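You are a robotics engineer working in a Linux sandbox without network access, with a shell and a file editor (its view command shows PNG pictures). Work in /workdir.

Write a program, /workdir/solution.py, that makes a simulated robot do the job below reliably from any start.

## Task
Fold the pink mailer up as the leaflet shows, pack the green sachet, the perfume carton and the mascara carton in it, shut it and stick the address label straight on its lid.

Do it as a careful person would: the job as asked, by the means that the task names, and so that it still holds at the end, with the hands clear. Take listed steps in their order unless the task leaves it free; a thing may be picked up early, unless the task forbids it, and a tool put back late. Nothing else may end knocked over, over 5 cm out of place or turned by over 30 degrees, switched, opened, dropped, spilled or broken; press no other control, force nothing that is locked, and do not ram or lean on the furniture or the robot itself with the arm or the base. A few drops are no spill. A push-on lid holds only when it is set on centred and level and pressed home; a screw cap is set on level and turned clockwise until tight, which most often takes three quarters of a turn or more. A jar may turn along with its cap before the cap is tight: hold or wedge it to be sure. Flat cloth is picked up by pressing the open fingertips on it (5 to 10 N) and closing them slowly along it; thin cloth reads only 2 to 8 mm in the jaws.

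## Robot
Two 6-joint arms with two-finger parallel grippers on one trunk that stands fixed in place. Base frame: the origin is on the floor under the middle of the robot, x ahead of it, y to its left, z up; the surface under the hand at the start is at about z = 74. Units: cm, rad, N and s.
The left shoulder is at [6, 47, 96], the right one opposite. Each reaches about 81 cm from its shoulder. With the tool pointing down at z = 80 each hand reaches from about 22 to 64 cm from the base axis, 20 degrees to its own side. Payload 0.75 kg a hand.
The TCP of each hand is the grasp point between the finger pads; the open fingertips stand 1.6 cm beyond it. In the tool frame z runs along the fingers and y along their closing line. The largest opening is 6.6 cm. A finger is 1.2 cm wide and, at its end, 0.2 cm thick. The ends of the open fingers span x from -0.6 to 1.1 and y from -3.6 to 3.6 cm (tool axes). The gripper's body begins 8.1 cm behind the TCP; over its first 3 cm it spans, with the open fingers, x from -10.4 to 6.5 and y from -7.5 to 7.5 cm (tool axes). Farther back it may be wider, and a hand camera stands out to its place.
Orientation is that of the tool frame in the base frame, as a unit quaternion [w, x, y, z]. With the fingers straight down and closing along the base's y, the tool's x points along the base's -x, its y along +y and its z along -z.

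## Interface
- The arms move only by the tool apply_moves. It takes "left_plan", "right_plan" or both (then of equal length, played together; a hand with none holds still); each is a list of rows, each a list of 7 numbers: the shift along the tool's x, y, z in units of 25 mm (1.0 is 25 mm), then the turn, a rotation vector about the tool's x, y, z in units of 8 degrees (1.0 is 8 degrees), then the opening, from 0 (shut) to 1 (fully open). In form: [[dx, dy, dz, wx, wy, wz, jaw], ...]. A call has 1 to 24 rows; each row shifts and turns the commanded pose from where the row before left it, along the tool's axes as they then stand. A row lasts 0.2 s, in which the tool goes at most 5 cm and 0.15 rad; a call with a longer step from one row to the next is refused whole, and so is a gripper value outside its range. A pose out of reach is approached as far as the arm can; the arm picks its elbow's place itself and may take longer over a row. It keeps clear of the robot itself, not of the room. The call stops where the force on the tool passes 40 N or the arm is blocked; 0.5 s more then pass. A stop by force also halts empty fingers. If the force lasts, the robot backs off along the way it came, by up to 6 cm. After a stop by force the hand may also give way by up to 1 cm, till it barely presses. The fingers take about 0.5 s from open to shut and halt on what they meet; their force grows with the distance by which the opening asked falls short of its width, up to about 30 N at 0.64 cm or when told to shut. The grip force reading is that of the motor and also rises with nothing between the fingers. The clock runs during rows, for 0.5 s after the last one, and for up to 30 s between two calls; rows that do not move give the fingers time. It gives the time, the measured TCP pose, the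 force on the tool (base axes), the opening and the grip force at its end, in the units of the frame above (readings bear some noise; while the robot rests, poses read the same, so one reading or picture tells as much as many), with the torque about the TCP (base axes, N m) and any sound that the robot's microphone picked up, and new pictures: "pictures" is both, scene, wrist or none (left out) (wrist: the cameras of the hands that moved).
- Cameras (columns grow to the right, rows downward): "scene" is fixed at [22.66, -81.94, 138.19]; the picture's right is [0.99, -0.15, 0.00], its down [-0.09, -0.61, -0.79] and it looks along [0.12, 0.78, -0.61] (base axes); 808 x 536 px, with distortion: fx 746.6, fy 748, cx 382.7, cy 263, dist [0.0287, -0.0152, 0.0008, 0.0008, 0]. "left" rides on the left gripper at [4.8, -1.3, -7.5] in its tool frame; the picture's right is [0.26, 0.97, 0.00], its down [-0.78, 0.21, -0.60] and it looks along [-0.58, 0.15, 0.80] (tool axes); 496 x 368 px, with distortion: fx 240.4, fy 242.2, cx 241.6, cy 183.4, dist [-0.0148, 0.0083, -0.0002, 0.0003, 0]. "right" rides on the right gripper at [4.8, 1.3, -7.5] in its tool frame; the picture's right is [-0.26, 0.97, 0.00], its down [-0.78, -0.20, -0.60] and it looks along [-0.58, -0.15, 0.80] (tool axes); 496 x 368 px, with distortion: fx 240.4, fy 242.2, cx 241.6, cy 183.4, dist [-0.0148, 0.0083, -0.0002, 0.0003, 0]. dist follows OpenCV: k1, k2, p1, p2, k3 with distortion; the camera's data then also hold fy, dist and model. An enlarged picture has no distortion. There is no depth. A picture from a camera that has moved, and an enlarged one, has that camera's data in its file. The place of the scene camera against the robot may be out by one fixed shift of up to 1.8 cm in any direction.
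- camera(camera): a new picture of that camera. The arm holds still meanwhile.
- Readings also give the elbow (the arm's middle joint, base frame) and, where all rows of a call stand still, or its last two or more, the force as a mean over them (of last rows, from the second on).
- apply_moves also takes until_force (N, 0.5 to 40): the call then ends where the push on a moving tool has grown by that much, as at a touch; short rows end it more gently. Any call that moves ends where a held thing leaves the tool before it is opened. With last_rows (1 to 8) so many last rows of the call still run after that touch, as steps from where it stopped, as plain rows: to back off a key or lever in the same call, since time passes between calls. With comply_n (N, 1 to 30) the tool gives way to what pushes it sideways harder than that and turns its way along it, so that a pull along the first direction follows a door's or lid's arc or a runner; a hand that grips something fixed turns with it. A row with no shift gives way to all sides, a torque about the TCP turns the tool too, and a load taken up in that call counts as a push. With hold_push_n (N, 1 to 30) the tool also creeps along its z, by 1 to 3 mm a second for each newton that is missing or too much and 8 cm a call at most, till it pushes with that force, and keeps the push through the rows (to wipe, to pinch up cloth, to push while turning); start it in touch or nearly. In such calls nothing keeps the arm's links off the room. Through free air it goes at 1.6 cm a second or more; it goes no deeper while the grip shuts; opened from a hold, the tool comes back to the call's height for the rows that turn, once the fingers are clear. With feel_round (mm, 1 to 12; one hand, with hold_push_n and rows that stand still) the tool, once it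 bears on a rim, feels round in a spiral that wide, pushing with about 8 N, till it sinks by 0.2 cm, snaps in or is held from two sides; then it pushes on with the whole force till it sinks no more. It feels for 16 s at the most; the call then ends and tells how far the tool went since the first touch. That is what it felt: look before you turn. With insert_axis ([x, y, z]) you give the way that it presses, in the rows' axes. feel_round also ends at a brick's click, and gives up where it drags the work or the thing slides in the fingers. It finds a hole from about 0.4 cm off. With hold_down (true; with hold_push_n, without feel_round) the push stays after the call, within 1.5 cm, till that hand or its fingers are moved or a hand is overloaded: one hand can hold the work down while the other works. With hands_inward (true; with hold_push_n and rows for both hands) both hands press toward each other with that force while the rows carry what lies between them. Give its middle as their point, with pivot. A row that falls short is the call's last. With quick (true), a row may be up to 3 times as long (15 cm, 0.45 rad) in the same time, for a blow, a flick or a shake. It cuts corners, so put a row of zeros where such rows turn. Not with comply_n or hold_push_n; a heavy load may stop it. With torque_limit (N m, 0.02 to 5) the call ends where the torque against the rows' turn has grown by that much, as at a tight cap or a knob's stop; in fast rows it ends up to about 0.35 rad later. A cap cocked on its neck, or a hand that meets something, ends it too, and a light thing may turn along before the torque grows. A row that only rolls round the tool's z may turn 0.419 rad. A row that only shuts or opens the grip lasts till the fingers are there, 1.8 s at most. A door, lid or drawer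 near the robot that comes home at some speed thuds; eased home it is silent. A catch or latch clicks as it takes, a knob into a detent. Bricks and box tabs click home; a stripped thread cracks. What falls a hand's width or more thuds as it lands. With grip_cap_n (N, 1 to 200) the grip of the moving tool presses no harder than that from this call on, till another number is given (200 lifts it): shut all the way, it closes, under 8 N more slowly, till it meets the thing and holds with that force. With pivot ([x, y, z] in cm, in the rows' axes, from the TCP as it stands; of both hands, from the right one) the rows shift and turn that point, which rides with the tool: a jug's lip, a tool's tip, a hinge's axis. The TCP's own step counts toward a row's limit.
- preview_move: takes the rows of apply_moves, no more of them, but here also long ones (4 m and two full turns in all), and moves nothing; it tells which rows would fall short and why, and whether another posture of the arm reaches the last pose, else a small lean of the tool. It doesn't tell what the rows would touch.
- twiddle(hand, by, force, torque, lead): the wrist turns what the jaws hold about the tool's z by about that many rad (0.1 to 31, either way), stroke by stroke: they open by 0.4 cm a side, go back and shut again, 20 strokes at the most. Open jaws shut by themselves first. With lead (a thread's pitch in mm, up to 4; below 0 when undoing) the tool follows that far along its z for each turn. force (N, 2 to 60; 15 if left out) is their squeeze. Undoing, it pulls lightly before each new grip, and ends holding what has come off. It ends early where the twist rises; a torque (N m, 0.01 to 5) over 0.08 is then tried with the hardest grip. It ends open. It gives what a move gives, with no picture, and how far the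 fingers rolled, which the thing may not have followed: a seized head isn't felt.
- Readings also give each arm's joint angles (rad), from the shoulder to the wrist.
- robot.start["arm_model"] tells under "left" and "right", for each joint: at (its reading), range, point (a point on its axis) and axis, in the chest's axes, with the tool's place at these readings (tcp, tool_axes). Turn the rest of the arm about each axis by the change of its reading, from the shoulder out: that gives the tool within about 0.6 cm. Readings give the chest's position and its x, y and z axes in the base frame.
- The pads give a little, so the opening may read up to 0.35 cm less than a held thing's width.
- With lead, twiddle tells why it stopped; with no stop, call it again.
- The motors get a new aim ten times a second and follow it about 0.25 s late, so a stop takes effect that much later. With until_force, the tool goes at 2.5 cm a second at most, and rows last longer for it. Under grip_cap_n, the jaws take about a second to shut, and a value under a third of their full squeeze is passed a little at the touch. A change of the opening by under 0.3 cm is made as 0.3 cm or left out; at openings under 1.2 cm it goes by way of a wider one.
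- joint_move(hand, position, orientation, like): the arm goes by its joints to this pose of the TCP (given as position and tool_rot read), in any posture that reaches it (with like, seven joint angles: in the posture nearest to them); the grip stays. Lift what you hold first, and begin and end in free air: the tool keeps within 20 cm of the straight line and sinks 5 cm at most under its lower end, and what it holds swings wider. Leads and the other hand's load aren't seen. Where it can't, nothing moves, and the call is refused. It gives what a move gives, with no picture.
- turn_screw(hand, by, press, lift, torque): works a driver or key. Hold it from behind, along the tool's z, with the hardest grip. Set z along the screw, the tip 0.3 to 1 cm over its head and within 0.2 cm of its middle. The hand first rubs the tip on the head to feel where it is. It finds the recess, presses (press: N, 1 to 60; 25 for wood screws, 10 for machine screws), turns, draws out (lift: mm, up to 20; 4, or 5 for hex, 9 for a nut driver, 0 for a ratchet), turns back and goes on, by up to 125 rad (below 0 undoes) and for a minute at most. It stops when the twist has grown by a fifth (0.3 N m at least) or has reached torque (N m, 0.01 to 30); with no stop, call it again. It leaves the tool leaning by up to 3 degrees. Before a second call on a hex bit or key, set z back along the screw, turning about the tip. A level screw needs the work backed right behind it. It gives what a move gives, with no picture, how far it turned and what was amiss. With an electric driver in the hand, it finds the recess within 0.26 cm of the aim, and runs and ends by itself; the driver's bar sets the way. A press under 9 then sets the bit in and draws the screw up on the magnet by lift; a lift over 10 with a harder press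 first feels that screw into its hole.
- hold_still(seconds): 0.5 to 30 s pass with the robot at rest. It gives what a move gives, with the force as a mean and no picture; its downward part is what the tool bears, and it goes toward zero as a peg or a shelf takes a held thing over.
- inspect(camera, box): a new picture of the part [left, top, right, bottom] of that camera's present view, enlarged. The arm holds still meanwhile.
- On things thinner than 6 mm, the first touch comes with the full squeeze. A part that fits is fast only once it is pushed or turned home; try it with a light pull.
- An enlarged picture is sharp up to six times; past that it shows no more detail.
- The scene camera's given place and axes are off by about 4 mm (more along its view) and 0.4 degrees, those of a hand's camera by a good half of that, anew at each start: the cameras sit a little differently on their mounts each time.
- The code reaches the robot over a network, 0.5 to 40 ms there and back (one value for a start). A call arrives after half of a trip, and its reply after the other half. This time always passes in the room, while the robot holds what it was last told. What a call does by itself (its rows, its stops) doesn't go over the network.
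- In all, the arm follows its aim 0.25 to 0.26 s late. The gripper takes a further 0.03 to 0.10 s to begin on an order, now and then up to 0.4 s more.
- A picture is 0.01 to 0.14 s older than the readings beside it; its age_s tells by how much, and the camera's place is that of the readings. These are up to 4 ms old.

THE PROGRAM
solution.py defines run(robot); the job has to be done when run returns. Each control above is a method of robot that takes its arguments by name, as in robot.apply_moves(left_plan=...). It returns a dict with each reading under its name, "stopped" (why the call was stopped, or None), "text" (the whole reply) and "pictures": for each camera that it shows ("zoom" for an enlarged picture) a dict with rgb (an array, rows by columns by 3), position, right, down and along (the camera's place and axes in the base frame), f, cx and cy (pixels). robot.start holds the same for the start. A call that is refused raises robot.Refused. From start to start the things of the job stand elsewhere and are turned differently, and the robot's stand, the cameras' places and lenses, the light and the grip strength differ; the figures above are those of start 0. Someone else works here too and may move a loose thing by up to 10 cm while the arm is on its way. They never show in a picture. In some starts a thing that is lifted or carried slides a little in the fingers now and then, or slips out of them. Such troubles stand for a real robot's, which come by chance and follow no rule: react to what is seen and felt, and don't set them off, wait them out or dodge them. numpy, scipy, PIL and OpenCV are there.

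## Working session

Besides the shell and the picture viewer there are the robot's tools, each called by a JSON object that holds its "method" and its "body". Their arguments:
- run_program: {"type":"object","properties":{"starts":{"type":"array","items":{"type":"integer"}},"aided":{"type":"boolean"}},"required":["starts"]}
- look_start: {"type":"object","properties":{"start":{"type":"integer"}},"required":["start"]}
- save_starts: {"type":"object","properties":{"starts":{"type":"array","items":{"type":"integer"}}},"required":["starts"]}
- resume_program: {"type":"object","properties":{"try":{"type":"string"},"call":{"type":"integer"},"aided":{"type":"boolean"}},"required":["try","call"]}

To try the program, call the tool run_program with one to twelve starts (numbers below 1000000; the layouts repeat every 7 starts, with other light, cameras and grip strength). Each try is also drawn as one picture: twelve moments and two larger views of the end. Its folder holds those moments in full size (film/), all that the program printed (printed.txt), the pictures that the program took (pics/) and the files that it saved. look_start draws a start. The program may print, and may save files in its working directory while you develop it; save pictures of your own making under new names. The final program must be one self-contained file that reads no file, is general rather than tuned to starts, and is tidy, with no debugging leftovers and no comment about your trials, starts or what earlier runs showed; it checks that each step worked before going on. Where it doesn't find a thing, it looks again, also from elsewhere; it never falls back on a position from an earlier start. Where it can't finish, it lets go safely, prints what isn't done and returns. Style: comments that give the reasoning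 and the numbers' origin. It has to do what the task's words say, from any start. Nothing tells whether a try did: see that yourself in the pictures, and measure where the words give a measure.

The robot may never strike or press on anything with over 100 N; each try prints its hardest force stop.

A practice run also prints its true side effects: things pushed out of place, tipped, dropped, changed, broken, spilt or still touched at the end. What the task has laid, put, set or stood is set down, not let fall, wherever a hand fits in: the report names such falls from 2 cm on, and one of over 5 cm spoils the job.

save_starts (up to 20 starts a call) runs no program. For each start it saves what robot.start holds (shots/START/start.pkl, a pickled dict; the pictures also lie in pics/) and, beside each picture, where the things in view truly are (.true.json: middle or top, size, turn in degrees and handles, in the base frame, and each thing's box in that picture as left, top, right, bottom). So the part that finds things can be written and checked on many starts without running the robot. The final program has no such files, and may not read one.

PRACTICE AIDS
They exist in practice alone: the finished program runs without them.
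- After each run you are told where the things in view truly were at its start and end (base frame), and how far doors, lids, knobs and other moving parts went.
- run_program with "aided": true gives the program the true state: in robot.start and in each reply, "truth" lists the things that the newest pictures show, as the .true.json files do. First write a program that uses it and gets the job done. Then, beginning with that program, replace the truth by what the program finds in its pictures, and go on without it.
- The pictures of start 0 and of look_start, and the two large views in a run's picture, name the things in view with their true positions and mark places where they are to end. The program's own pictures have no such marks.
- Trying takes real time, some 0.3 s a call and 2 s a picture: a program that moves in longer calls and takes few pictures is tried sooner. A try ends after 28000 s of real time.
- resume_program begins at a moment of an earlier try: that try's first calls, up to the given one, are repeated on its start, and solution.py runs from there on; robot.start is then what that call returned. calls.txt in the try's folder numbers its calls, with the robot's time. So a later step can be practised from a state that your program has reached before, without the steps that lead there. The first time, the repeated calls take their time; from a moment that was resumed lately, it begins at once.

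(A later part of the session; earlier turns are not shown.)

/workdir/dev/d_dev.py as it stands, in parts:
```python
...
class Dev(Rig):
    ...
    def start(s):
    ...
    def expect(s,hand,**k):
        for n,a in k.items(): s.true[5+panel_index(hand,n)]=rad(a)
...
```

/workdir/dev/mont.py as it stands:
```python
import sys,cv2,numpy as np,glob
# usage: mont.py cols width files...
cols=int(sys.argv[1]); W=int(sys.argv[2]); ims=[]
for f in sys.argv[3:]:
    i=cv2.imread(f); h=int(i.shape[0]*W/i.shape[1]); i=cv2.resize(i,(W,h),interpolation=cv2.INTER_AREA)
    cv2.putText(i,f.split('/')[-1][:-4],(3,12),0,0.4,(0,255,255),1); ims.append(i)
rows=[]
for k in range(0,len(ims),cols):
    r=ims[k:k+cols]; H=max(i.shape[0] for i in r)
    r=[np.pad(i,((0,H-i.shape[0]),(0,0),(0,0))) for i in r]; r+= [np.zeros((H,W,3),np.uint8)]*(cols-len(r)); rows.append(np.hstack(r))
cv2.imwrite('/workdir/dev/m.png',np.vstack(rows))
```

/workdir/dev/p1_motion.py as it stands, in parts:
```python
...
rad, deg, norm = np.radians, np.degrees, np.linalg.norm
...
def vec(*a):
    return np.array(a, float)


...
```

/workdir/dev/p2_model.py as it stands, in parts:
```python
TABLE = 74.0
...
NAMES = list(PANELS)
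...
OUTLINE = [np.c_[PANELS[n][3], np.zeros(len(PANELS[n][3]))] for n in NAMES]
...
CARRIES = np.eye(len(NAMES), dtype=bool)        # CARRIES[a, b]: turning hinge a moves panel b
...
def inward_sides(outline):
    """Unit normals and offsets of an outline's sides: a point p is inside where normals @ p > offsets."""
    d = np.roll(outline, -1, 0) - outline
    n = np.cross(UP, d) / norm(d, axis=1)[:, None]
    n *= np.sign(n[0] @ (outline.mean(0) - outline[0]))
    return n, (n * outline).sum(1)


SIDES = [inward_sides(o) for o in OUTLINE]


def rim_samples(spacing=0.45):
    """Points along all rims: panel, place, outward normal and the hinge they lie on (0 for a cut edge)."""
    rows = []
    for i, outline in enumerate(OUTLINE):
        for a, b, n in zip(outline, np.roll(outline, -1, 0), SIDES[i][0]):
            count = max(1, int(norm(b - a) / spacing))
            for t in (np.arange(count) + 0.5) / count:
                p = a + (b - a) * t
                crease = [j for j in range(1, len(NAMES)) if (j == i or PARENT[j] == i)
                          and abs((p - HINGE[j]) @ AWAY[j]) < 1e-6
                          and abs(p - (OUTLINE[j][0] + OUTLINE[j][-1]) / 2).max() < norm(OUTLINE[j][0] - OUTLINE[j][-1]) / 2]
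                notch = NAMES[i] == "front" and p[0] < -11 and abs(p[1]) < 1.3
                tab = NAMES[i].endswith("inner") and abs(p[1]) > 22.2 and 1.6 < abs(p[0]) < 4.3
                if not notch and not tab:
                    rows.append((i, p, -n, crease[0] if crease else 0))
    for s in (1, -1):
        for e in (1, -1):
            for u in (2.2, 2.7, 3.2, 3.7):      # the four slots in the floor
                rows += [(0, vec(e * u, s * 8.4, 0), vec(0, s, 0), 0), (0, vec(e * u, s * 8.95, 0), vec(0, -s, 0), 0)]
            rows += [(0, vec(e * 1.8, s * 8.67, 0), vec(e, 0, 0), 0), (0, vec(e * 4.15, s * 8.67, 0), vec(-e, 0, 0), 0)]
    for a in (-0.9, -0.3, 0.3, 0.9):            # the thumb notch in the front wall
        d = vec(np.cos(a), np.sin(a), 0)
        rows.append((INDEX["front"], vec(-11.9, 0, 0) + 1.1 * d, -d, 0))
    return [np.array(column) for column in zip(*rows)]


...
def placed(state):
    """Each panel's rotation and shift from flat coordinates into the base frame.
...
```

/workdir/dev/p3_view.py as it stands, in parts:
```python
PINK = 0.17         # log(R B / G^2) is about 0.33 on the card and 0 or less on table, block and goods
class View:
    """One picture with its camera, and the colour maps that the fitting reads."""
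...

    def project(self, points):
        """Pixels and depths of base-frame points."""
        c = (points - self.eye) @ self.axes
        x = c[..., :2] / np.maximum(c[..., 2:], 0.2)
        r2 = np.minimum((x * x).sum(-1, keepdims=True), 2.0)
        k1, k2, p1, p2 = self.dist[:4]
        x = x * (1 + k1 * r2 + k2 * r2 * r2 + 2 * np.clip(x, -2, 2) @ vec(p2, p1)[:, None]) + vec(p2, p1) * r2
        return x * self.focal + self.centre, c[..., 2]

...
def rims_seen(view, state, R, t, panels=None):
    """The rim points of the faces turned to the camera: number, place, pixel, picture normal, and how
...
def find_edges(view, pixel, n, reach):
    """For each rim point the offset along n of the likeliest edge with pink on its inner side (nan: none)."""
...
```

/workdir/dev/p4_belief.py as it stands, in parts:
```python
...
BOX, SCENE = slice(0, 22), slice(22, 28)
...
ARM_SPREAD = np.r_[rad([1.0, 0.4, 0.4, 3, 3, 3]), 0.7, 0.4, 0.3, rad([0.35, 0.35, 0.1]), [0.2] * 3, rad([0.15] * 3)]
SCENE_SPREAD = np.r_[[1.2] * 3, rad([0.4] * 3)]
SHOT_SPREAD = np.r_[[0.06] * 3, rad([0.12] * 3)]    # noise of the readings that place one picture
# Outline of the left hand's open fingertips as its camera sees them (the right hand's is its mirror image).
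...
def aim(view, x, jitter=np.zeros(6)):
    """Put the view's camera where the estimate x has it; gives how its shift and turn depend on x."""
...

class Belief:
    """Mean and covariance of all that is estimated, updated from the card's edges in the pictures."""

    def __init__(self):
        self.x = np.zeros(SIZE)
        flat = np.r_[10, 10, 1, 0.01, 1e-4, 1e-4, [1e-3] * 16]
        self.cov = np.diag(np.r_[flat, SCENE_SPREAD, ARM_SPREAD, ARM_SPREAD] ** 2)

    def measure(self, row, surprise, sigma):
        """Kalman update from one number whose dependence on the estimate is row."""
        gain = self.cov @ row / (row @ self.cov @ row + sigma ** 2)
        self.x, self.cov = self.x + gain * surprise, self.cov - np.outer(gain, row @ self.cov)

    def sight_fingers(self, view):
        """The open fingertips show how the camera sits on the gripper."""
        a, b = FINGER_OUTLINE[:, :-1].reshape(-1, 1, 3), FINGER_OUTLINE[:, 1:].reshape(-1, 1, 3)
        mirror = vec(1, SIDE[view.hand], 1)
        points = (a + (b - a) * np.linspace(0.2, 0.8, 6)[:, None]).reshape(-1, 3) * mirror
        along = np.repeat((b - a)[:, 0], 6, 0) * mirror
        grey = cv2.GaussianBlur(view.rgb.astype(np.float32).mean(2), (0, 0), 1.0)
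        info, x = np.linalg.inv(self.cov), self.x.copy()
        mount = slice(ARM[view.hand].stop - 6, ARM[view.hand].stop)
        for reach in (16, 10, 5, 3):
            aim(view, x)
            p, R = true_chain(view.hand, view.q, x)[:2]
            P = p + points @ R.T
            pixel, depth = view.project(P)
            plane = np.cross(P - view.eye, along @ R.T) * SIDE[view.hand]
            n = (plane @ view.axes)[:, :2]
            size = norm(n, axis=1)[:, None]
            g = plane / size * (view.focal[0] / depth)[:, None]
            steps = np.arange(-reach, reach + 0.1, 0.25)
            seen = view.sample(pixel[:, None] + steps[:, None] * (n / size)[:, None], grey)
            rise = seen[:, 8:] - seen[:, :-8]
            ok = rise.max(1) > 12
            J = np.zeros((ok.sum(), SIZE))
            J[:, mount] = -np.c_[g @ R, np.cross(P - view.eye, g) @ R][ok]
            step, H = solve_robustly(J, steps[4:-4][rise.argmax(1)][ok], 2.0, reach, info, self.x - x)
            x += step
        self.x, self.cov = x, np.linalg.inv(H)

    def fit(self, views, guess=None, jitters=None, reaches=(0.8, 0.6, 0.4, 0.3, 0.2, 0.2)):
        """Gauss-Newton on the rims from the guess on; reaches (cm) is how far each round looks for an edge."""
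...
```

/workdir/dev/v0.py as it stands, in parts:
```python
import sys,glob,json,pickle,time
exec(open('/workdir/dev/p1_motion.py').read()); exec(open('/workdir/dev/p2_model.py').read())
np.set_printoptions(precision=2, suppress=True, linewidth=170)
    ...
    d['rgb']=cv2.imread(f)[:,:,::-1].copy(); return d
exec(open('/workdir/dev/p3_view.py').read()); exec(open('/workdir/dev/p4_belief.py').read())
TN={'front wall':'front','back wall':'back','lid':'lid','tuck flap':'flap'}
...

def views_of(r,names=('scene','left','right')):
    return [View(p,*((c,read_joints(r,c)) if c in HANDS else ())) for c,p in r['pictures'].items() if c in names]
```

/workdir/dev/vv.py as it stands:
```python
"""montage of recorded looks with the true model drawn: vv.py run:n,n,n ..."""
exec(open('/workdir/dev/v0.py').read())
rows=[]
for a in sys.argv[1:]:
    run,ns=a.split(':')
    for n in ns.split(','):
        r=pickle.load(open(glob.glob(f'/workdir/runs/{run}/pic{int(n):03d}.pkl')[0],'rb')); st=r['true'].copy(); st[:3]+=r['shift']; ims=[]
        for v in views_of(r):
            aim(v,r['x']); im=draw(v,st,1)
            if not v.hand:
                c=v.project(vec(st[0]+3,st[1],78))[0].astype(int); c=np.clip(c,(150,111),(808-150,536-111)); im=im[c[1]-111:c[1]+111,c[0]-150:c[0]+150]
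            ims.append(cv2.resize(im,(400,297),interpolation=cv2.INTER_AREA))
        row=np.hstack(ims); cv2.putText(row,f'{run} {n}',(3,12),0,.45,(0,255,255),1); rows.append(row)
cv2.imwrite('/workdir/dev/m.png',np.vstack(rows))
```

View /workdir/dev/m.png

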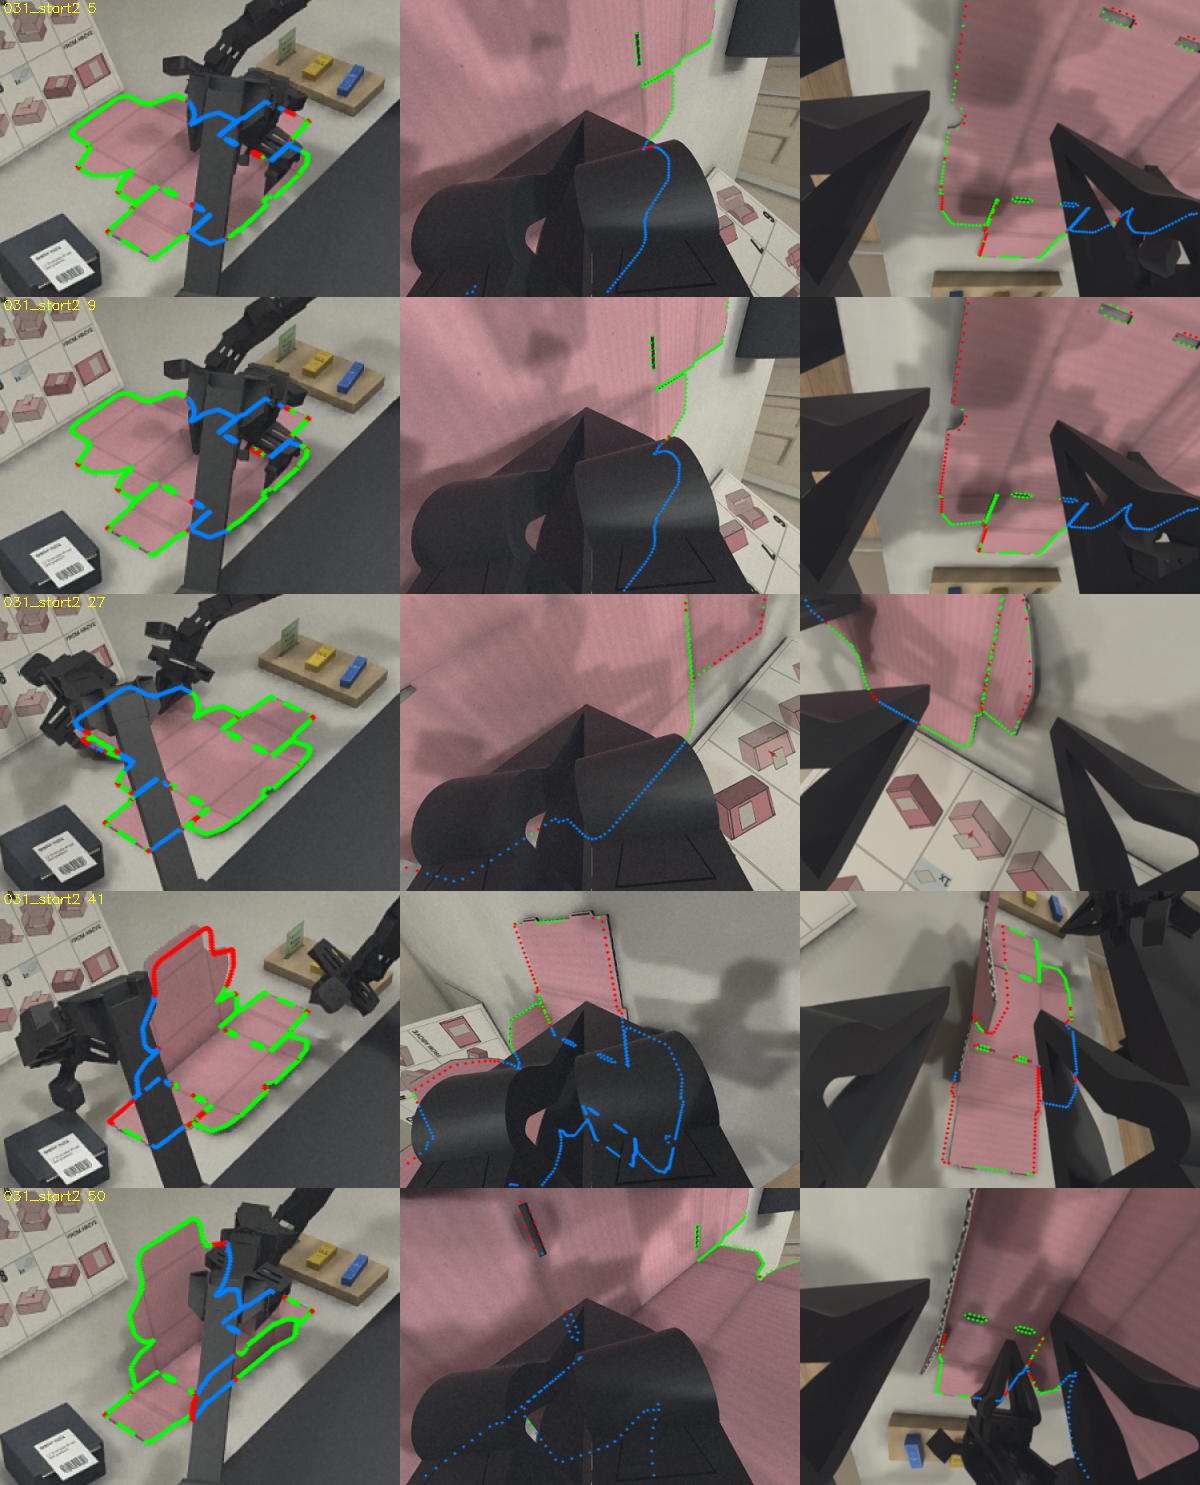

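```bash
cd /workdir/dev; python vv.py 031_start2:69,88 037_start1:85 053_start1:156,161; cp m.png m1.png; python vv.py 053_start1:170,175 062_start1:171,204,224
```

```text
(no output)
```

View /workdir/dev/m1.png

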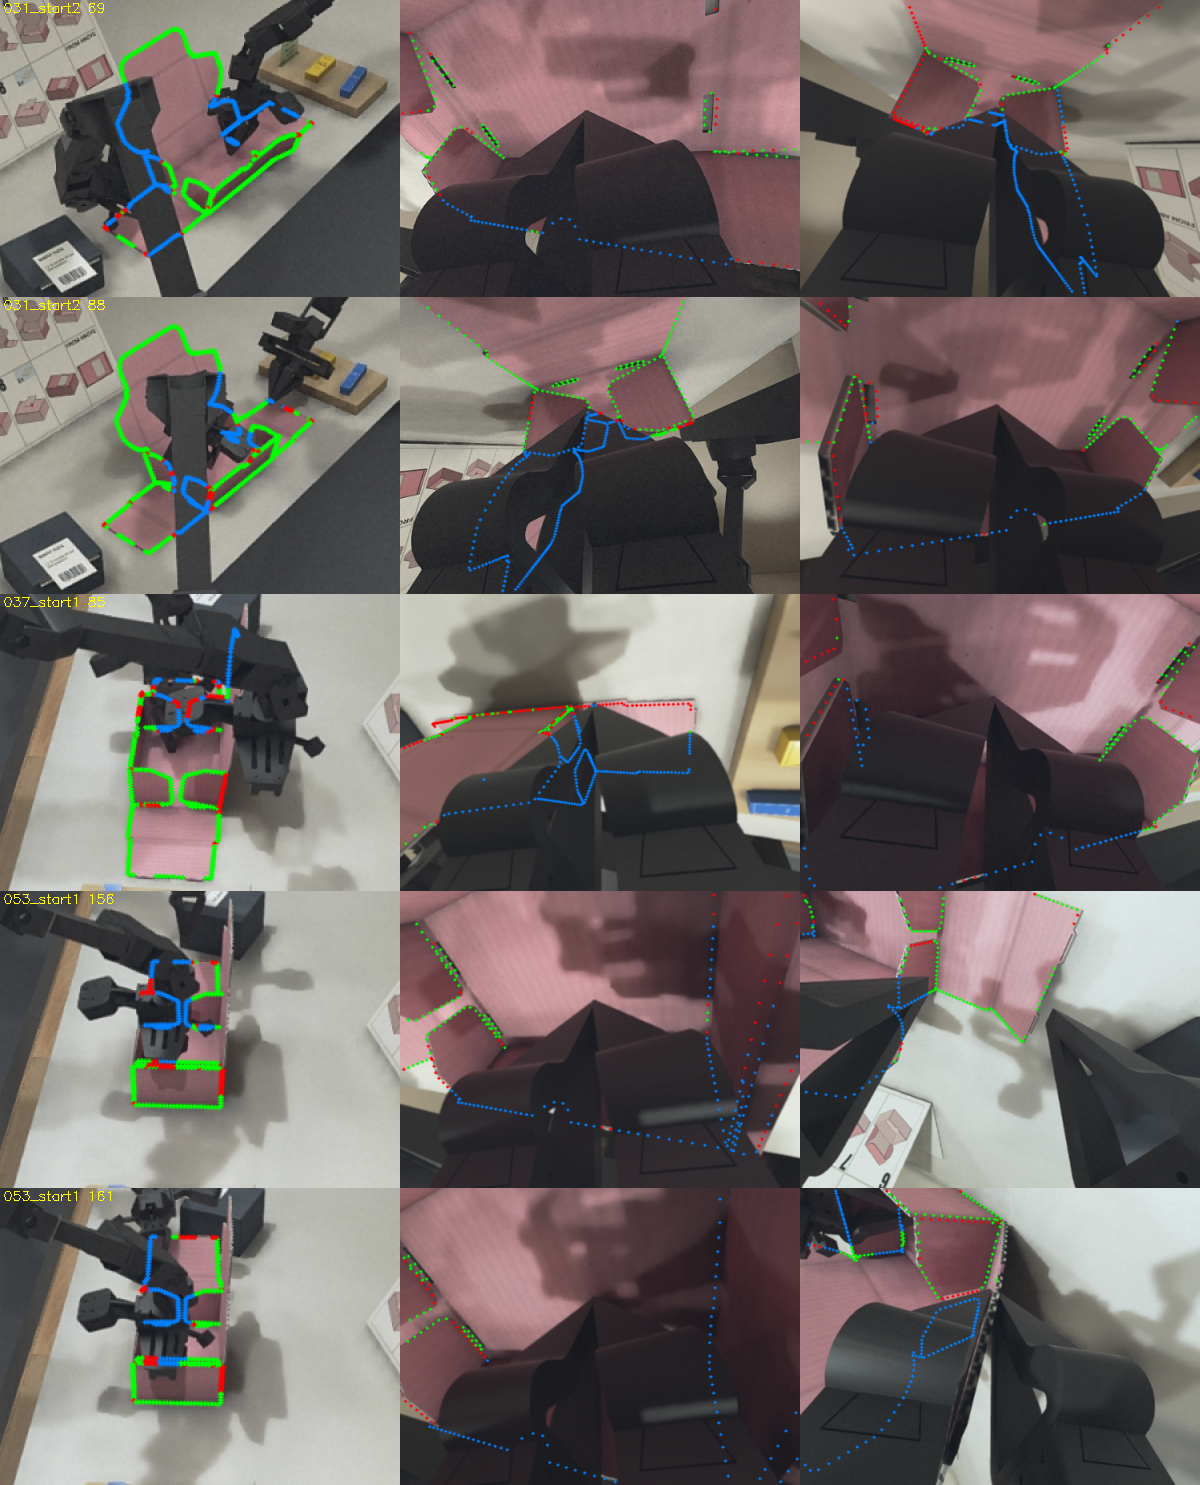

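View /workdir/dev/m.png

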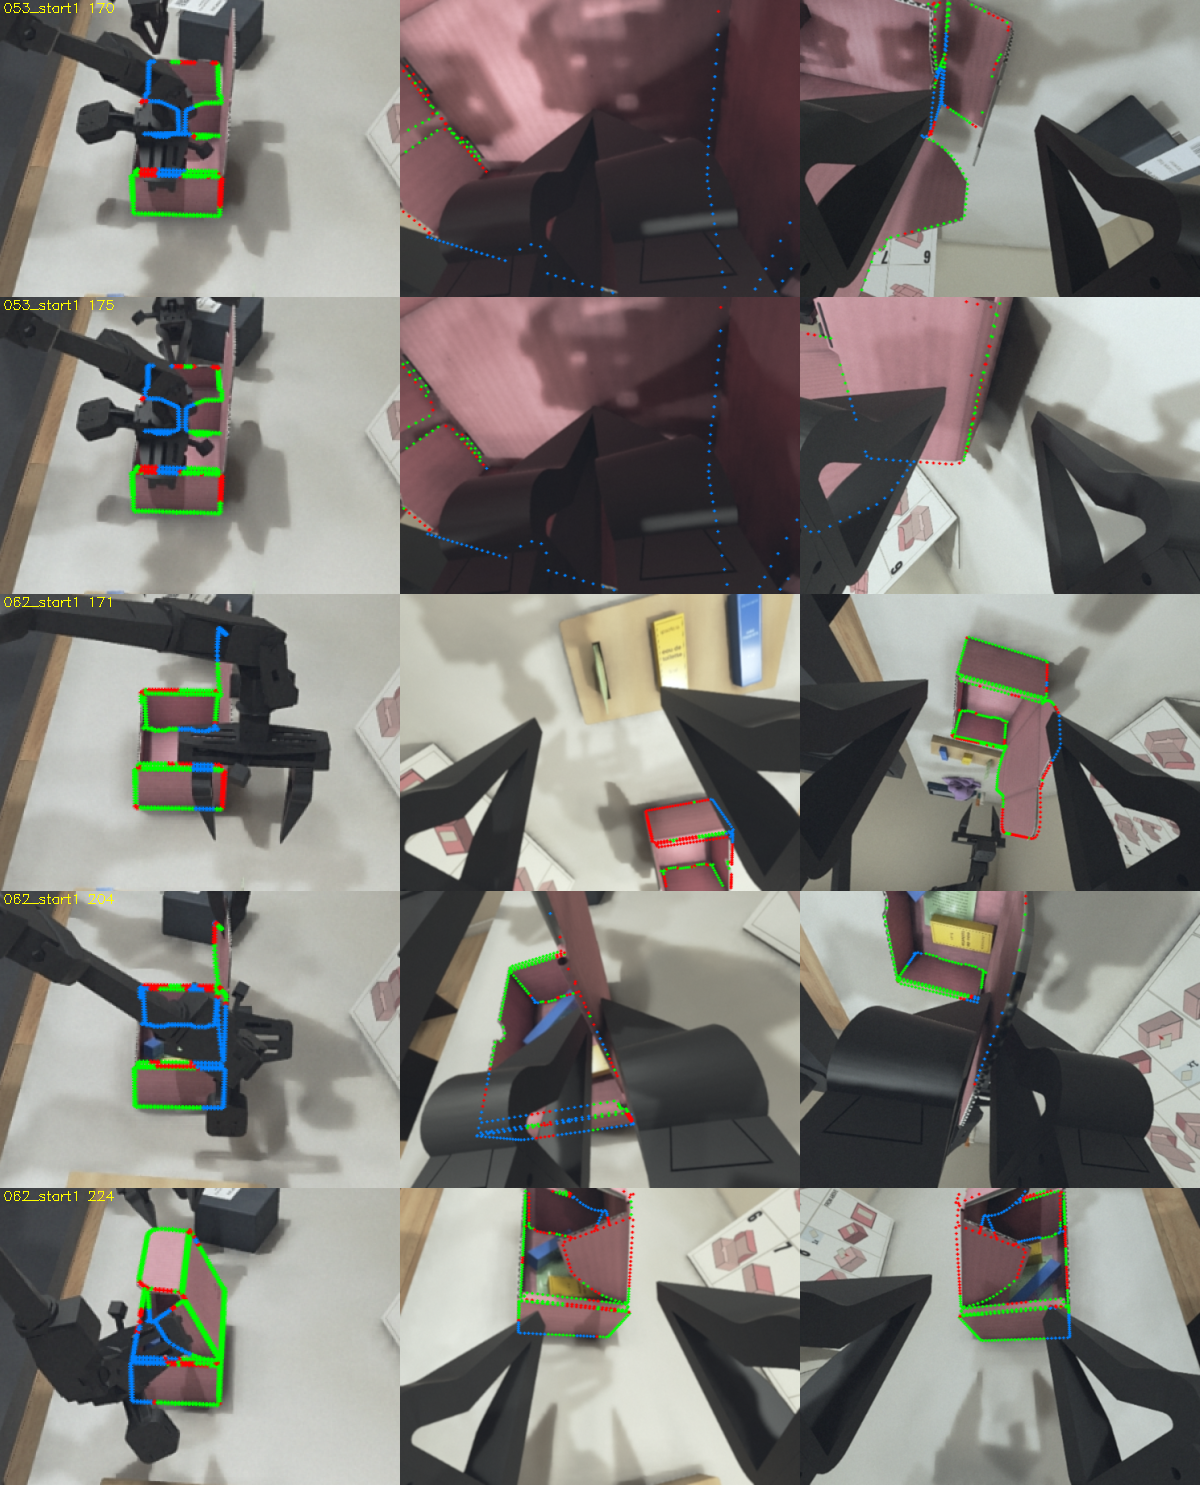

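```bash
cd /workdir; grep -h 'touch' runs/031_start*/printed.txt runs/05[34]_start1/printed.txt runs/028_start*/printed.txt| tr '\n' ';'; cd dev; cat > t16.py <<'EOF'
exec(open('v0.py').read())
ims=[]
for k in range(14):
    r=pickle.load(open(f'/workdir/shots/{k}/start.pkl','rb')); out=[]
    for c,p in r['pictures'].items():
        v=View(p); m=cv2.GaussianBlur(p['rgb'],(0,0),1).max(2)
        fing=m[330:360,440:480] if c=='right' else m[330:360,15:55]
        out.append(f"{c[0]} p80 {np.percentile(m,80):.0f} p95 {np.percentile(m,95):.0f} fin {np.percentile(fing,90) if c!='scene' else 0:.0f} pink {np.median(v.colour[...,0][v.pink]) if v.pink.sum()>500 else 0:.2f} rest {np.median(v.colour[...,0][(~v.pink)&(m>120)]):.2f}")
    print(k,' | '.join(out))
EOF
python t16.py
```

```text
  touch right 0.13 -> 0.18;  touch right 0.21 -> 0.26;  touch right 0.32 -> 0.35;  touch right 0.25 -> 0.27;  touch right 0.24 -> 0.26;  touch left 0.23 -> 0.25;  touch right 0.26 -> 0.27;  touch right 0.38 -> 0.38;  touch left 0.30 -> 0.31;  touch left 0.27 -> 0.28;  touch right 0.24 -> 0.27;  touch right 0.24 -> 0.28;  touch right 0.24 -> 0.27;  touch right 0.35 -> 0.36;  touch right 0.17 -> 0.23;  touch right 0.26 -> 0.27;  touch right 0.25 -> 0.26;  touch left 0.16 -> 0.18;  touch right 0.32 -> 0.32;  touch right 0.25 -> 0.26;  touch left 0.24 -> 0.26;  touch left 0.26 -> 0.27;  touch left 0.28 -> 0.29;  touch left 0.28 -> 0.28;  touch right 0.32 -> 0.32;  touch right 0.33 -> 0.33;  touch right 0.27 -> 0.28;  touch right 0.27 -> 0.28;  touch right 0.35 -> 0.36;  touch right 0.36 -> 0.36;  touch right 0.34 -> 0.35;  touch right 0.16 -> 0.22;  touch right 0.28 -> 0.31;  touch right 0.24 -> 0.26;  touch right 0.24 -> 0.26;  touch right 0.20 -> 0.24;  touch right 0.22 -> 0.26;  touch right 0.18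 -> 0.22;  touch right 0.15 -> 0.19;  touch right 0.24 -> 0.26;0 s p80 198 p95 212 fin 0 pink 0.34 rest -0.02 | r p80 183 p95 197 fin 147 pink 0.35 rest -0.01 | l p80 178 p95 191 fin 156 pink 0.39 rest 0.03
1 s p80 187 p95 208 fin 0 pink 0.28 rest -0.05 | r p80 191 p95 200 fin 46 pink 0.26 rest -0.07 | l p80 189 p95 197 fin 146 pink 0.26 rest -0.07
2 s p80 148 p95 175 fin 0 pink 0.31 rest -0.06 | r p80 181 p95 195 fin 44 pink 0.30 rest -0.06 | l p80 186 p95 203 fin 161 pink 0.30 rest -0.05
3 s p80 191 p95 209 fin 0 pink 0.26 rest -0.07 | r p80 251 p95 254 fin 59 pink 0.31 rest -0.03 | l p80 215 p95 224 fin 63 pink 0.32 rest -0.01
4 s p80 149 p95 170 fin 0 pink 0.34 rest -0.03 | r p80 180 p95 191 fin 53 pink 0.32 rest -0.04 | l p80 204 p95 218 fin 201 pink 0.31 rest -0.04
5 s p80 207 p95 226 fin 0 pink 0.32 rest -0.03 | r p80 223 p95 230 fin 55 pink 0.34 rest -0.01 | l p80 232 p95 244 fin 57 pink 0.33 rest -0.02
6 s p80 166 p95 181 fin 0 pink 0.31 rest -0.05 | r p80 190 p95 201 fin 44 pink 0.34 rest -0.02 | l p80 195 p95 205 fin 203 pink 0.34 rest -0.02
7 s p80 174 p95 194 fin 0 pink 0.35 rest -0.01 | r p80 201 p95 215 fin 202 pink 0.35 rest 0.00 | l p80 220 p95 229 fin 182 pink 0.35 rest 0.00
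8 s p80 188 p95 204 fin 0 pink 0.34 rest -0.01 | r p80 219 p95 233 fin 208 pink 0.37 rest 0.03 | l p80 166 p95 185 fin 126 pink 0.36 rest 0.01
9 s p80 184 p95 200 fin 0 pink 0.33 rest -0.02 | r p80 217 p95 233 fin 51 pink 0.30 rest -0.05 | l p80 175 p95 187 fin 56 pink 0.31 rest -0.04
10 s p80 173 p95 192 fin 0 pink 0.35 rest -0.01 | r p80 190 p95 202 fin 160 pink 0.34 rest -0.01 | l p80 224 p95 234 fin 183 pink 0.35 rest -0.01
11 s p80 174 p95 194 fin 0 pink 0.32 rest -0.03 | r p80 211 p95 221 fin 48 pink 0.34 rest -0.02 | l p80 209 p95 220 fin 217 pink 0.33 rest -0.02
12 s p80 181 p95 206 fin 0 pink 0.37 rest 0.01 | r p80 183 p95 193 fin 44 pink 0.32 rest -0.04 | l p80 174 p95 183 fin 132 pink 0.37 rest 0.01
13 s p80 165 p95 182 fin 0 pink 0.31 rest -0.05 | r p80 177 p95 188 fin 45 pink 0.31 rest -0.05 | l p80 170 p95 179 fin 73 pink 0.34 rest -0.02
```

```bash
cd /workdir/dev; mkdir -p bak9; cp p*.py d_dev.py v0.py sim.py bak9/; python - <<'EOF'
s=open('p3_view.py').read()
a=s.index('PINK = '); b=s.index('    def project')
s=s[:a]+'''PINK = 0.19         # log(R B / G^2) is about 0.36 on the card and 0 or less on table, block and goods


def pinkness(rgb):
    log = np.log(rgb + 0.04)
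    return log[..., 0] - 2 * log[..., 1] + log[..., 2]


def table_colour(picture):
    """The pale table fills the brighter part of a first picture; it gives the camera's gain and cast."""
    rgb = cv2.blur(picture["rgb"].astype(np.float32), (5, 5))[::4, ::4].reshape(-1, 3)
    rgb = rgb[pinkness(rgb / 200) < PINK - 0.07]
    return np.median(rgb[rgb[:, 2] >= np.percentile(rgb[:, 2], 75)], axis=0)


class View:
    """One picture with its camera, and the colour maps that the fitting reads."""

    def __init__(self, picture, white, hand=None, q=None):
        self.hand, self.q, self.spread = hand, q, SHOT_SPREAD * (1 if hand else 0.2)
        self.rgb = picture["rgb"]
        self.eye = np.array(picture["position"], float)
        self.axes = Rotation.from_matrix(np.array([picture[k] for k in ("right", "down", "along")]).T).as_matrix()
        self.given = self.eye, self.axes
        self.focal = vec(picture["f"], picture.get("fy", picture["f"]))
        self.centre = vec(picture["cx"], picture["cy"])
        self.dist = np.array(picture.get("dist", np.zeros(5)), float)
        self.tone = cv2.GaussianBlur(self.rgb.astype(np.float32), (0, 0), 0.7) / white     # 1 on the lit table
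        self.colour = np.dstack([pinkness(self.tone), np.log(self.tone + 0.04).mean(2)])
        self.pink = cv2.GaussianBlur(self.colour[..., 0], (0, 0), 0.8) > PINK
        # The robot is black. Opening keeps the card's own dark cut edges, which are thin, out of its mask.
        bright = self.tone.max(2)
        dark = (bright < 0.31) | ((bright < 0.48) & ~self.pink)
        self.robot = cv2.morphologyEx(dark.astype(np.uint8), cv2.MORPH_OPEN, np.ones((7, 7), np.uint8))
        self.pink &= self.robot == 0
        # Pink speaks for the card and pale grey against it. Dark or coloured things may just stand in front of it.
        bare = np.clip((bright - 0.45) / 0.2, 0, 1) * (self.tone.min(2) > 0.72 * bright)
        self.evidence = (np.where(self.pink, 1, -bare) * (self.robot == 0)).astype(np.float32)
        self.maps = np.dstack([self.colour, self.pink, self.robot]).astype(np.float32)

'''+s[b:]
s+='''

class Probe:
    """Scores a state of the mailer against one view, in square centimetres of card explained."""

    def __init__(self, view, centre):
        stride = 4 if view.hand is None else 8      # rays about 0.6 cm apart where they meet the card
        pixels = np.argwhere(view.evidence[::stride, ::stride] != 0)[:, ::-1] * stride
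        rays = view.rays(pixels)
        near = norm(np.cross(rays, centre - view.eye), axis=1) < 38 * norm(rays, axis=1)
        self.view, self.rays = view, rays[near].T.astype(np.float32)
        self.votes = view.evidence[pixels[near, 1], pixels[near, 0]] / 3

    def area(self, R, t):
        """The evidence inside the model's silhouette: each panel covers a cone of rays."""
        covered = np.zeros(len(self.votes), bool)
        for outline, axes, shift in zip(OUTLINE, R, t):
            corners = outline @ axes.T + shift - self.view.eye
            walls = np.cross(corners, np.roll(corners, -1, 0))
            covered |= (walls * np.sign(walls[0] @ corners.mean(0))).astype(np.float32).dot(self.rays).min(0) > 0
        return self.votes @ covered

    def rims(self, state, R, t, panels):
        """The length of rim that lies on an edge, less the share that would by chance."""
        _, P, pixel, n, _ = rims_seen(self.view, state, R, t, panels)
        if len(P) == 0:
            return 0
        reach = np.clip(0.25 * self.view.focal[0] / norm(P - self.view.eye, axis=1), 2.5, 7)
        offset, behind_robot = find_edges(self.view, pixel, n, reach)
        return RIM_SPACING * (np.nan_to_num(1 - 0.5 * (offset / reach) ** 2) - 0.4)[~behind_robot].sum()
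'''
open('p3_view.py','w').write(s)
s=open('p2_model.py').read()
s=s.replace('def rim_samples(spacing=0.45):','def rim_samples():').replace('/ spacing))','/ RIM_SPACING))').replace("SIDES = [inward_sides(o) for o in OUTLINE]\n","SIDES = [inward_sides(o) for o in OUTLINE]\nRIM_SPACING = 0.45\n")
open('p2_model.py','w').write(s)
s=open('p4_belief.py').read()
s=s.replace('SHOT_SPREAD = np.r_[[0.06] * 3, rad([0.12] * 3)]','SHOT_SPREAD = np.r_[[0.1] * 3, rad([0.25] * 3)]')
a=s.index('    def measure'); b=s.index('    def sight_fingers')
s=s[:a]+'''    def expect(self, panel, angle):
        """A fold has been worked on: it should be at this angle, but may have stayed where it was."""
        self.worked.setdefault(panel, self.x[5 + panel])
        self.x[5 + panel], self.slack[5 + panel] = angle, rad(3)

    def track(self, views):
        """Search for the mailer's place and for the folds that were worked on, then fit everything."""
        spread = self.slack.copy()
        spread[[5 + panel for panel in self.worked]] = rad(15)
        self.cov[BOX], self.cov[:, BOX] = 0, 0
        self.cov[BOX, BOX] = np.diag(spread ** 2)
        for view in views:
            aim(view, self.x)
        probes = [Probe(view, vec(*self.x[:2], TABLE)) for view in views]
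        guess = self.x.copy()
        guess[BOX] = slide(probes, guess[BOX], (3, 1.5, 0.7, 0.35))
        for lap in range(min(len(self.worked), 2)):
            for panel, before in sorted(self.worked.items()):
                ends = (before, self.x[5 + panel]) if lap == 0 else (guess[5 + panel],)
                angles = np.arange(max(min(ends) - rad(24), -rad(16)), min(max(ends) + rad(25), np.pi), rad(4))
                guess[BOX] = sweep(probes, guess[BOX], panel, angles, self.x[5 + panel])
            guess[BOX] = slide(probes, guess[BOX], (0.7, 0.35))
        self.x, self.cov = self.fit(views, guess)
        doubt = np.sqrt(np.diag(self.cov))
        self.worked = {panel: before for panel, before in self.worked.items() if doubt[5 + panel] > rad(5)}

'''+s[b:]
s=s.replace('''        self.cov = np.diag(np.r_[flat, SCENE_SPREAD, ARM_SPREAD, ARM_SPREAD] ** 2)
''','''        self.cov = np.diag(np.r_[self.slack, SCENE_SPREAD, ARM_SPREAD, ARM_SPREAD] ** 2)
        self.worked = {}        # the folds that were worked on since they were last seen, with their angles then
''').replace("        flat = np.r_[10, 10, 1, 0.01, 1e-4, 1e-4, [1e-3] * 16]\n","        self.slack = np.r_[5, 5, 0.3, 0.01, 1e-4, 1e-4, [2e-3] * 16]      # how far the state may drift between looks\n")
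s=s.replace('''class Belief:''','''def slide(probes, state, strides):
    """Hill-climb the mailer's place and yaw on the silhouettes; a stride of 1 cm goes with 3 degrees."""
    def merit(candidate):
        R, t = placed(candidate)
        return sum(probe.area(R, t) for probe in probes) - 0.5 * norm((candidate - start)[:3] * (1, 1, 19))

    start, best = state, None
    best = merit(state)
    for stride in strides:
        moves = [np.r_[move, np.zeros(19)] for move in np.r_[np.eye(3), -np.eye(3)] * (stride, stride, rad(3 * stride))]
        for _ in range(6):
            gain, move = max(((merit(state + move), move) for move in moves), key=lambda pair: pair[0])
            if gain <= best:
                break
            best, state = gain, state + move
    return state


def sweep(probes, state, panel, angles, expected):
    """The state with one fold at the best of these angles; where nothing shows, that is the expected one."""
    def merit(candidate):
        R, t = placed(candidate)
        seen = sum(probe.area(R, t) + probe.rims(candidate, R, t, CARRIES[panel]) for probe in probes)
        return seen - 3 * np.log1p((deg(candidate[5 + panel] - expected) / 15) ** 2)

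    return max((np.r_[state[:5 + panel], angle, state[6 + panel:]] for angle in angles), key=merit)


class Belief:''').replace("    start, best = state, None\n    best = merit(state)\n","    start = state\n    best = merit(state)\n")
open('p4_belief.py','w').write(s)
s=open('v0.py').read()
s=s.replace('''def views_of(r,names=('scene','left','right')):
    return [View(p,*''','''def whites(k):
    return {c:table_colour(p) for c,p in pickle.load(open(f'/workdir/shots/{k}/start.pkl','rb'))['pictures'].items()}
def views_of(r,W,names=('scene','left','right')):
    return [View(p,W[c],*''')
open('v0.py','w').write(s)
s=open('vv.py').read().replace('views_of(r)',"views_of(r,whites(run.split('start')[1]))"); open('vv.py','w').write(s)
EOF
cat > tt.py <<'EOF'
"""tracker test on recorded looks: tt.py run:n,n ..."""
exec(open('/workdir/dev/v0.py').read())
SHORT={n:(n[0].upper() if n[0] in 'lr' and ' ' in n else '')+{'front':'F','back':'B','lid':'Lid','flap':'Flap','outer':'o','top':'t','inner':'i','front ear':'fe','back ear':'be','wing':'w','floor':''}[n.split(' ',1)[1] if ' ' in n else n] for n in NAMES}
rng=np.random.default_rng(int(__import__('os').environ.get('S',0))); prev=np.zeros(22)
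for a in sys.argv[1:]:
    run,ns=a.split(':'); W=whites(run.split('start')[1])
    for n in ns.split(','):
        r=pickle.load(open(f'/workdir/runs/{run}/pic{int(n):03d}.pkl','rb')); st=r['true'].copy(); st[:3]+=r['shift']
        B=Belief(); B.x=r['x'].copy(); B.cov=r['cov'].copy(); B.x[BOX]=prev; B.x[:3]=st[:3]+rng.normal(size=3)*(1.5,1.5,.07)*(3 if rng.random()<.2 else 1); e0=(B.x-np.r_[st,B.x[22:]])[:3]
        for i in range(1,17):
            if abs(prev[5+i])>.02: B.slack[5+i]=rad(3)
            if abs(deg(st[5+i]-prev[5+i]))>3: B.expect(i,st[5+i]+rad(rng.normal()*8))
        worked=list(B.worked); t0=time.time(); V=views_of(r,W); B.track(V); e=B.x[BOX]-st; sd=np.sqrt(np.diag(B.cov))
        print(f"{run[:3]} {n:>3} {time.time()-t0:.1f}s from {e0[0]:.0f} {e0[1]:.0f} {deg(e0[2]):.0f} err {e[0]:.2f} {e[1]:.2f} {deg(e[2]):.1f} |",' '.join(f"{SHORT[NAMES[i]]}{'*' if i in worked else ''}{deg(st[5+i]):.0f}{deg(e[5+i]):+.0f}~{deg(sd[5+i]):.0f}" for i in range(1,17) if i in worked or abs(deg(e[5+i]))>3))
        prev=st
EOF
python tt.py 031_start2:4,5,9,10,11,16,17,22,23,27,28,41,43,50,52,69,71,88,90,96
```

```text
031   4 0.3s from 1 -1 8 err -0.01 -0.01 0.0 | 
031   5 0.4s from -1 1 5 err -0.10 0.05 -0.1 | 
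031   9 0.4s from -3 -6 -7 err -0.13 0.03 -0.1 | F*10+1~1
031  10 0.3s from -0 -2 -3 err -0.12 0.05 -0.1 | 
031  11 0.3s from -1 2 13 err 0.10 0.01 0.1 | 
031  16 0.3s from 2 -1 1 err 0.11 0.02 0.0 | 
031  17 0.3s from 0 -1 -4 err 0.11 0.03 0.1 | 
031  22 0.3s from 1 -5 -3 err 0.17 0.07 -0.0 | 
031  23 0.3s from 1 0 1 err 0.08 0.09 0.1 | 
031  27 0.4s from -0 1 6 err 0.10 0.20 -0.1 | Lw*38+0~1
031  28 0.4s from 2 1 1 err 0.10 0.16 0.0 | 
031  41 0.9s from 2 3 7 err -0.53 -0.06 0.6 | B*88-8~0 Lw*18+1~1
031  43 0.4s from -0 3 -16 err -0.07 0.07 -0.1 | B*81-1~0
031  50 0.8s from 1 -2 -3 err -0.09 0.09 0.1 | F*86+2~1 Lfe*-12+27~3 Rfe*-12+3~1
031  52 0.3s from 0 -0 6 err -0.11 0.09 0.1 | 
031  69 1.2s from 1 -3 0 err -0.10 0.05 0.1 | F*75+1~0 B*68-0~0 Lfe*90+1~1 Lbe*92+1~1
031  71 0.3s from -1 1 0 err -0.06 0.07 -0.1 | 
031  88 0.8s from 0 -1 -2 err -0.07 0.05 -0.1 | Rfe*92-1~1 Rbe*93+0~1
031  90 0.3s from 1 2 -3 err -0.10 0.04 0.0 | 
031  96 0.5s from -0 2 -2 err -0.13 0.10 -0.2 | Li*42-1~1
```

```bash
cd /workdir/dev; python tt.py 031_start1:4,5,6,10,11,12,17,18,31,33,40,42,59,61,78 037_start1:85 039_start1:87,93,94 046_start1:99,108 048_start1:113,121 053_start1:141,142,148,149,155,156,161,170,175,183 054_start1:170 062_start1:171,179,187,195,198,204,210,216,224,238,239 061_start1:244
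```

```text
031   4 0.3s from 1 -1 8 err 0.08 -0.01 0.1 | 
031   5 0.4s from -1 1 5 err 0.07 -0.03 0.1 | 
031   6 0.4s from -3 -6 -7 err -0.02 -0.04 0.2 | 
031  10 0.5s from -10 -1 -15 err -0.11 0.01 0.1 | F*9+0~1
031  11 0.5s from -1 2 13 err -0.01 0.01 0.2 | 
031  12 0.5s from 2 -1 1 err 0.21 0.02 0.2 | 
031  17 0.5s from 0 -1 -4 err 0.17 0.04 0.2 | Lw*4+0~1
031  18 0.3s from -2 -0 -1 err 0.14 0.08 0.2 | 
031  31 0.9s from 0 1 -3 err -0.95 -0.28 3.5 | B*89-9~0 Lw3+3~1
031  33 0.6s from 2 -2 6 err -0.01 -0.03 -0.0 | B*81-1~0
031  40 0.8s from 0 -0 6 err -0.08 -0.25 0.2 | F*86+1~1 Lfe*-29+11~15 Rfe*-13-0~1
031  42 0.5s from -2 -0 3 err -0.03 -0.08 0.2 | Lfe*-13-1~0
031  59 1.4s from 2 3 -14 err 0.03 -0.03 0.1 | F*75-0~0 B*68-0~0 Lfe*90-1~1 Lbe*91-0~1
031  61 0.3s from 0 -0 6 err -0.11 -0.06 0.3 | 
031  78 0.9s from 1 -3 0 err -0.08 -0.06 0.2 | Rfe*91-1~1 Rbe*92-1~1
037  85 0.9s from 3 -2 -3 err 0.53 -0.02 -0.8 | F*86-1~1 B*82+2~0 Lfe90-4~1
039  87 0.3s from 0 -1 -2 err -0.05 -0.07 0.2 | 
039  93 0.6s from -2 1 2 err -0.10 -0.10 0.2 | Ri*41+0~1
039  94 0.3s from 3 -0 6 err -0.08 -0.04 0.2 | 
046  99 0.8s from -1 0 4 err -0.21 -0.01 0.5 | Lfe90-3~1 Lbe91+3~1 Ro*42+14~1 Ri*8-2~2
046 108 1.1s from -2 1 4 err -0.06 -0.05 0.3 | Lfe90-3~1 Ro*28-2~1 Rt*54+11~7 Ri*22-2~8
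048 113 0.5s from -3 3 -27 err -0.32 -0.22 0.5 | Lbe91+4~1 Ro*50+0~1
048 121 0.9s from 0 -0 1 err -0.04 -0.03 0.2 | Ro*88-0~0 Rt*70+9~4 Ri*46-9~5
053 141 1.0s from 1 2 3 err -0.02 0.03 0.1 | B*88+1~0 Rt*82+0~8 Ri*97+14~9 Rfe90+3~1
053 142 0.4s from -1 -2 1 err -0.00 -0.08 0.0 | 
053 148 0.3s from -2 -2 1 err 0.01 -0.11 0.1 | 
053 149 0.3s from 2 -0 4 err 0.01 -0.08 0.1 | Rfe90-5~1
053 155 0.6s from 5 -11 15 err 0.02 0.05 -0.0 | Li*44+1~1 Ri97+3~2
053 156 0.3s from 1 1 1 err 0.02 -0.09 0.1 | Rfe90-5~1
053 161 0.8s from -9 -0 -10 err -0.01 -0.18 0.4 | Lo*43+3~1 Lt-3+3~0 Li*8+23~4 Lbe91+3~2
053 170 1.0s from -1 -1 -0 err 0.02 -0.21 0.2 | Lo*35-5~1 Lt*47+3~10 Li*22-6~11
053 175 0.5s from -4 1 -1 err -0.07 -0.08 0.3 | Lo*50+1~1
053 183 1.0s from 3 -0 0 err 0.36 0.19 -1.7 | Lo*87+2~1 Lt*69+9~7 Li*45+8~7
054 170 0.9s from 0 1 1 err -0.02 -0.19 -0.2 | Lt*82-9~5 Li*98-44~7 Lw*8+3~1 Rw1+3~1
062 171 0.3s from -3 -0 -1 err 0.01 -0.02 0.9 | Lfe90+4~2
062 179 0.4s from 1 -0 -2 err -0.06 0.01 -0.2 | 
062 187 0.3s from -1 2 1 err -0.06 0.05 -0.1 | Rfe90+4~1
062 195 0.4s from -9 -6 13 err -0.10 -0.05 0.1 | 
062 198 0.5s from -0 2 -5 err 0.16 -0.08 -0.5 | 
062 204 0.9s from -1 1 -3 err 0.11 -0.15 -0.2 | Rw*172-7~1
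062 210 0.8s from 1 1 -2 err 0.07 -0.08 -0.2 | Flap*58-1~1
062 216 0.7s from -1 2 1 err 0.00 -0.03 0.3 | Lt82-4~2 Li98-4~2 Lw*172-11~1
062 224 1.1s from 3 -1 7 err 0.01 -0.14 -0.1 | Lid*27+1~1 Lw*103-0~1 Rw*104+18~1
062 238 0.8s from -0 -3 -3 err 0.01 -0.34 0.1 | B91+3~1 Lid*92-6~1 Flap*88+10~15 Lo90+3~1 Ro90+3~1
062 239 0.5s from 5 -1 -6 err -0.03 -0.21 -0.1 | Lid92-4~1 Lo90+4~1 Ro90+3~1Traceback (most recent call last):
  File "/workdir/dev/tt.py", line 13, in <module>
    worked=list(B.worked); t0=time.time(); V=views_of(r,W); B.track(V); e=B.x[BOX]-st; sd=np.sqrt(np.diag(B.cov))
                                                            ~~~~~~~^^^
  File "<string>", line 112, in track
  File "<string>", line 147, in fit
ValueError: need at least one array to concatenate
```

```bash
cd /workdir; python - <<'EOF'
import json,glob
for k in range(7):
    D={}
    for f in glob.glob(f'shots/{k}/pics/*.true.json'):
        for t in json.load(open(f))['things']:
            if 'mailer ' not in t['name']: D.setdefault(t['name'],t); D[t['name']].setdefault('cams',[]).append(f.split('_')[-1][0]+('+' if 'box' in t else ''))
    print(k,' | '.join(f"{n.split()[-1][:4]} {t['centre']} {t['size']} {t['yaw']:.0f} {''.join(t['cams'])}" for n,t in D.items() if n!='pink mailer'))
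EOF
python dev/mont.py 3 496 runs/058_start1/pics/006_left.png runs/058_start1/pics/009_left.png runs/058_start1/pics/012_left.png shots/0/pics/000_scene.png shots/2/pics/000_scene.png shots/3/pics/000_scene.png shots/4/pics/000_scene.png shots/5/pics/000_scene.png shots/6/pics/000_scene.png
```

```text
0 sach [45.7, -35.1, 78.4] [6.0, 0.6, 8.0] -89 s+r+l | cart [38.2, -35.3, 77.2] [7.5, 2.8, 1.7] -86 s+r+l | cart [30.7, -35.4, 77.2] [9.0, 2.0, 1.7] -80 s+r+l | labe [35.7, 37.3, 81.5] [6.0, 8.5, 0.0] -73 s+rl+ | bloc [37.7, -35.3, 75.2] [12.0, 23.0, 2.4] -89 s+r+l+
1 sach [48.2, -32.6, 78.4] [6.0, 0.6, 8.0] -91 s+r+l | cart [40.7, -32.4, 77.2] [7.5, 2.8, 1.7] -89 s+r+l | cart [33.2, -32.3, 77.2] [9.0, 2.0, 1.7] -83 s+r+l | labe [39.2, 38.8, 81.5] [6.0, 8.5, 0.0] -110 srl+ | bloc [40.2, -32.4, 75.2] [12.0, 23.0, 2.4] -91 s+r+l+
2 sach [46.6, -34.2, 78.4] [6.0, 0.6, 8.0] -90 s+r+l | cart [39.1, -34.2, 77.2] [7.5, 2.8, 1.7] -87 s+r+l | cart [31.6, -34.2, 77.2] [9.0, 2.0, 1.7] -81 s+r+l | labe [38.8, 37.5, 81.5] [6.0, 8.5, 0.0] -105 s+rl+
3 sach [50.6, -35.1, 78.4] [6.0, 0.6, 8.0] -103 s+r+l | cart [43.3, -33.5, 77.2] [7.5, 2.8, 1.7] -100 s+r+l | cart [36.0, -31.8, 77.2] [9.0, 2.0, 1.7] -94 s+r+l | labe [39.7, 38.1, 81.5] [6.0, 8.5, 0.0] -116 s+rl+ | bloc [42.8, -33.3, 75.2] [12.0, 23.0, 2.4] -103 s+r+l
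4 sach [48.5, -32.4, 78.4] [6.0, 0.6, 8.0] -75 sr+l | cart [41.2, -34.3, 77.2] [7.5, 2.8, 1.7] -73 s+r+l | cart [33.9, -36.2, 77.2] [9.0, 2.0, 1.7] -67 sr+l | labe [34.3, 39.5, 81.5] [6.0, 8.5, 0.0] -99 s+rl+ | bloc [40.7, -34.5, 75.2] [12.0, 23.0, 2.4] -75 s+r+l
5 sach [45.9, -33.4, 78.4] [6.0, 0.6, 8.0] -95 s+r+l | cart [38.5, -32.7, 77.2] [7.5, 2.8, 1.7] -92 s+r+l | cart [31.0, -32.0, 77.2] [9.0, 2.0, 1.7] -86 s+rl | labe [43.8, 37.4, 81.5] [6.0, 8.5, 0.0] -104 s+rl+ | bloc [38.0, -32.7, 75.2] [12.0, 23.0, 2.4] -95 s+r+l+
6 sach [46.9, -32.9, 78.4] [6.0, 0.6, 8.0] -79 sr+l | cart [39.6, -34.4, 77.2] [7.5, 2.8, 1.7] -76 sr+l | cart [32.2, -35.8, 77.2] [9.0, 2.0, 1.7] -70 s+r+l | labe [35.5, 40.6, 81.5] [6.0, 8.5, 0.0] -120 s+rl+ | bloc [39.1, -34.5, 75.2] [12.0, 23.0, 2.4] -79 s+r+l+
```

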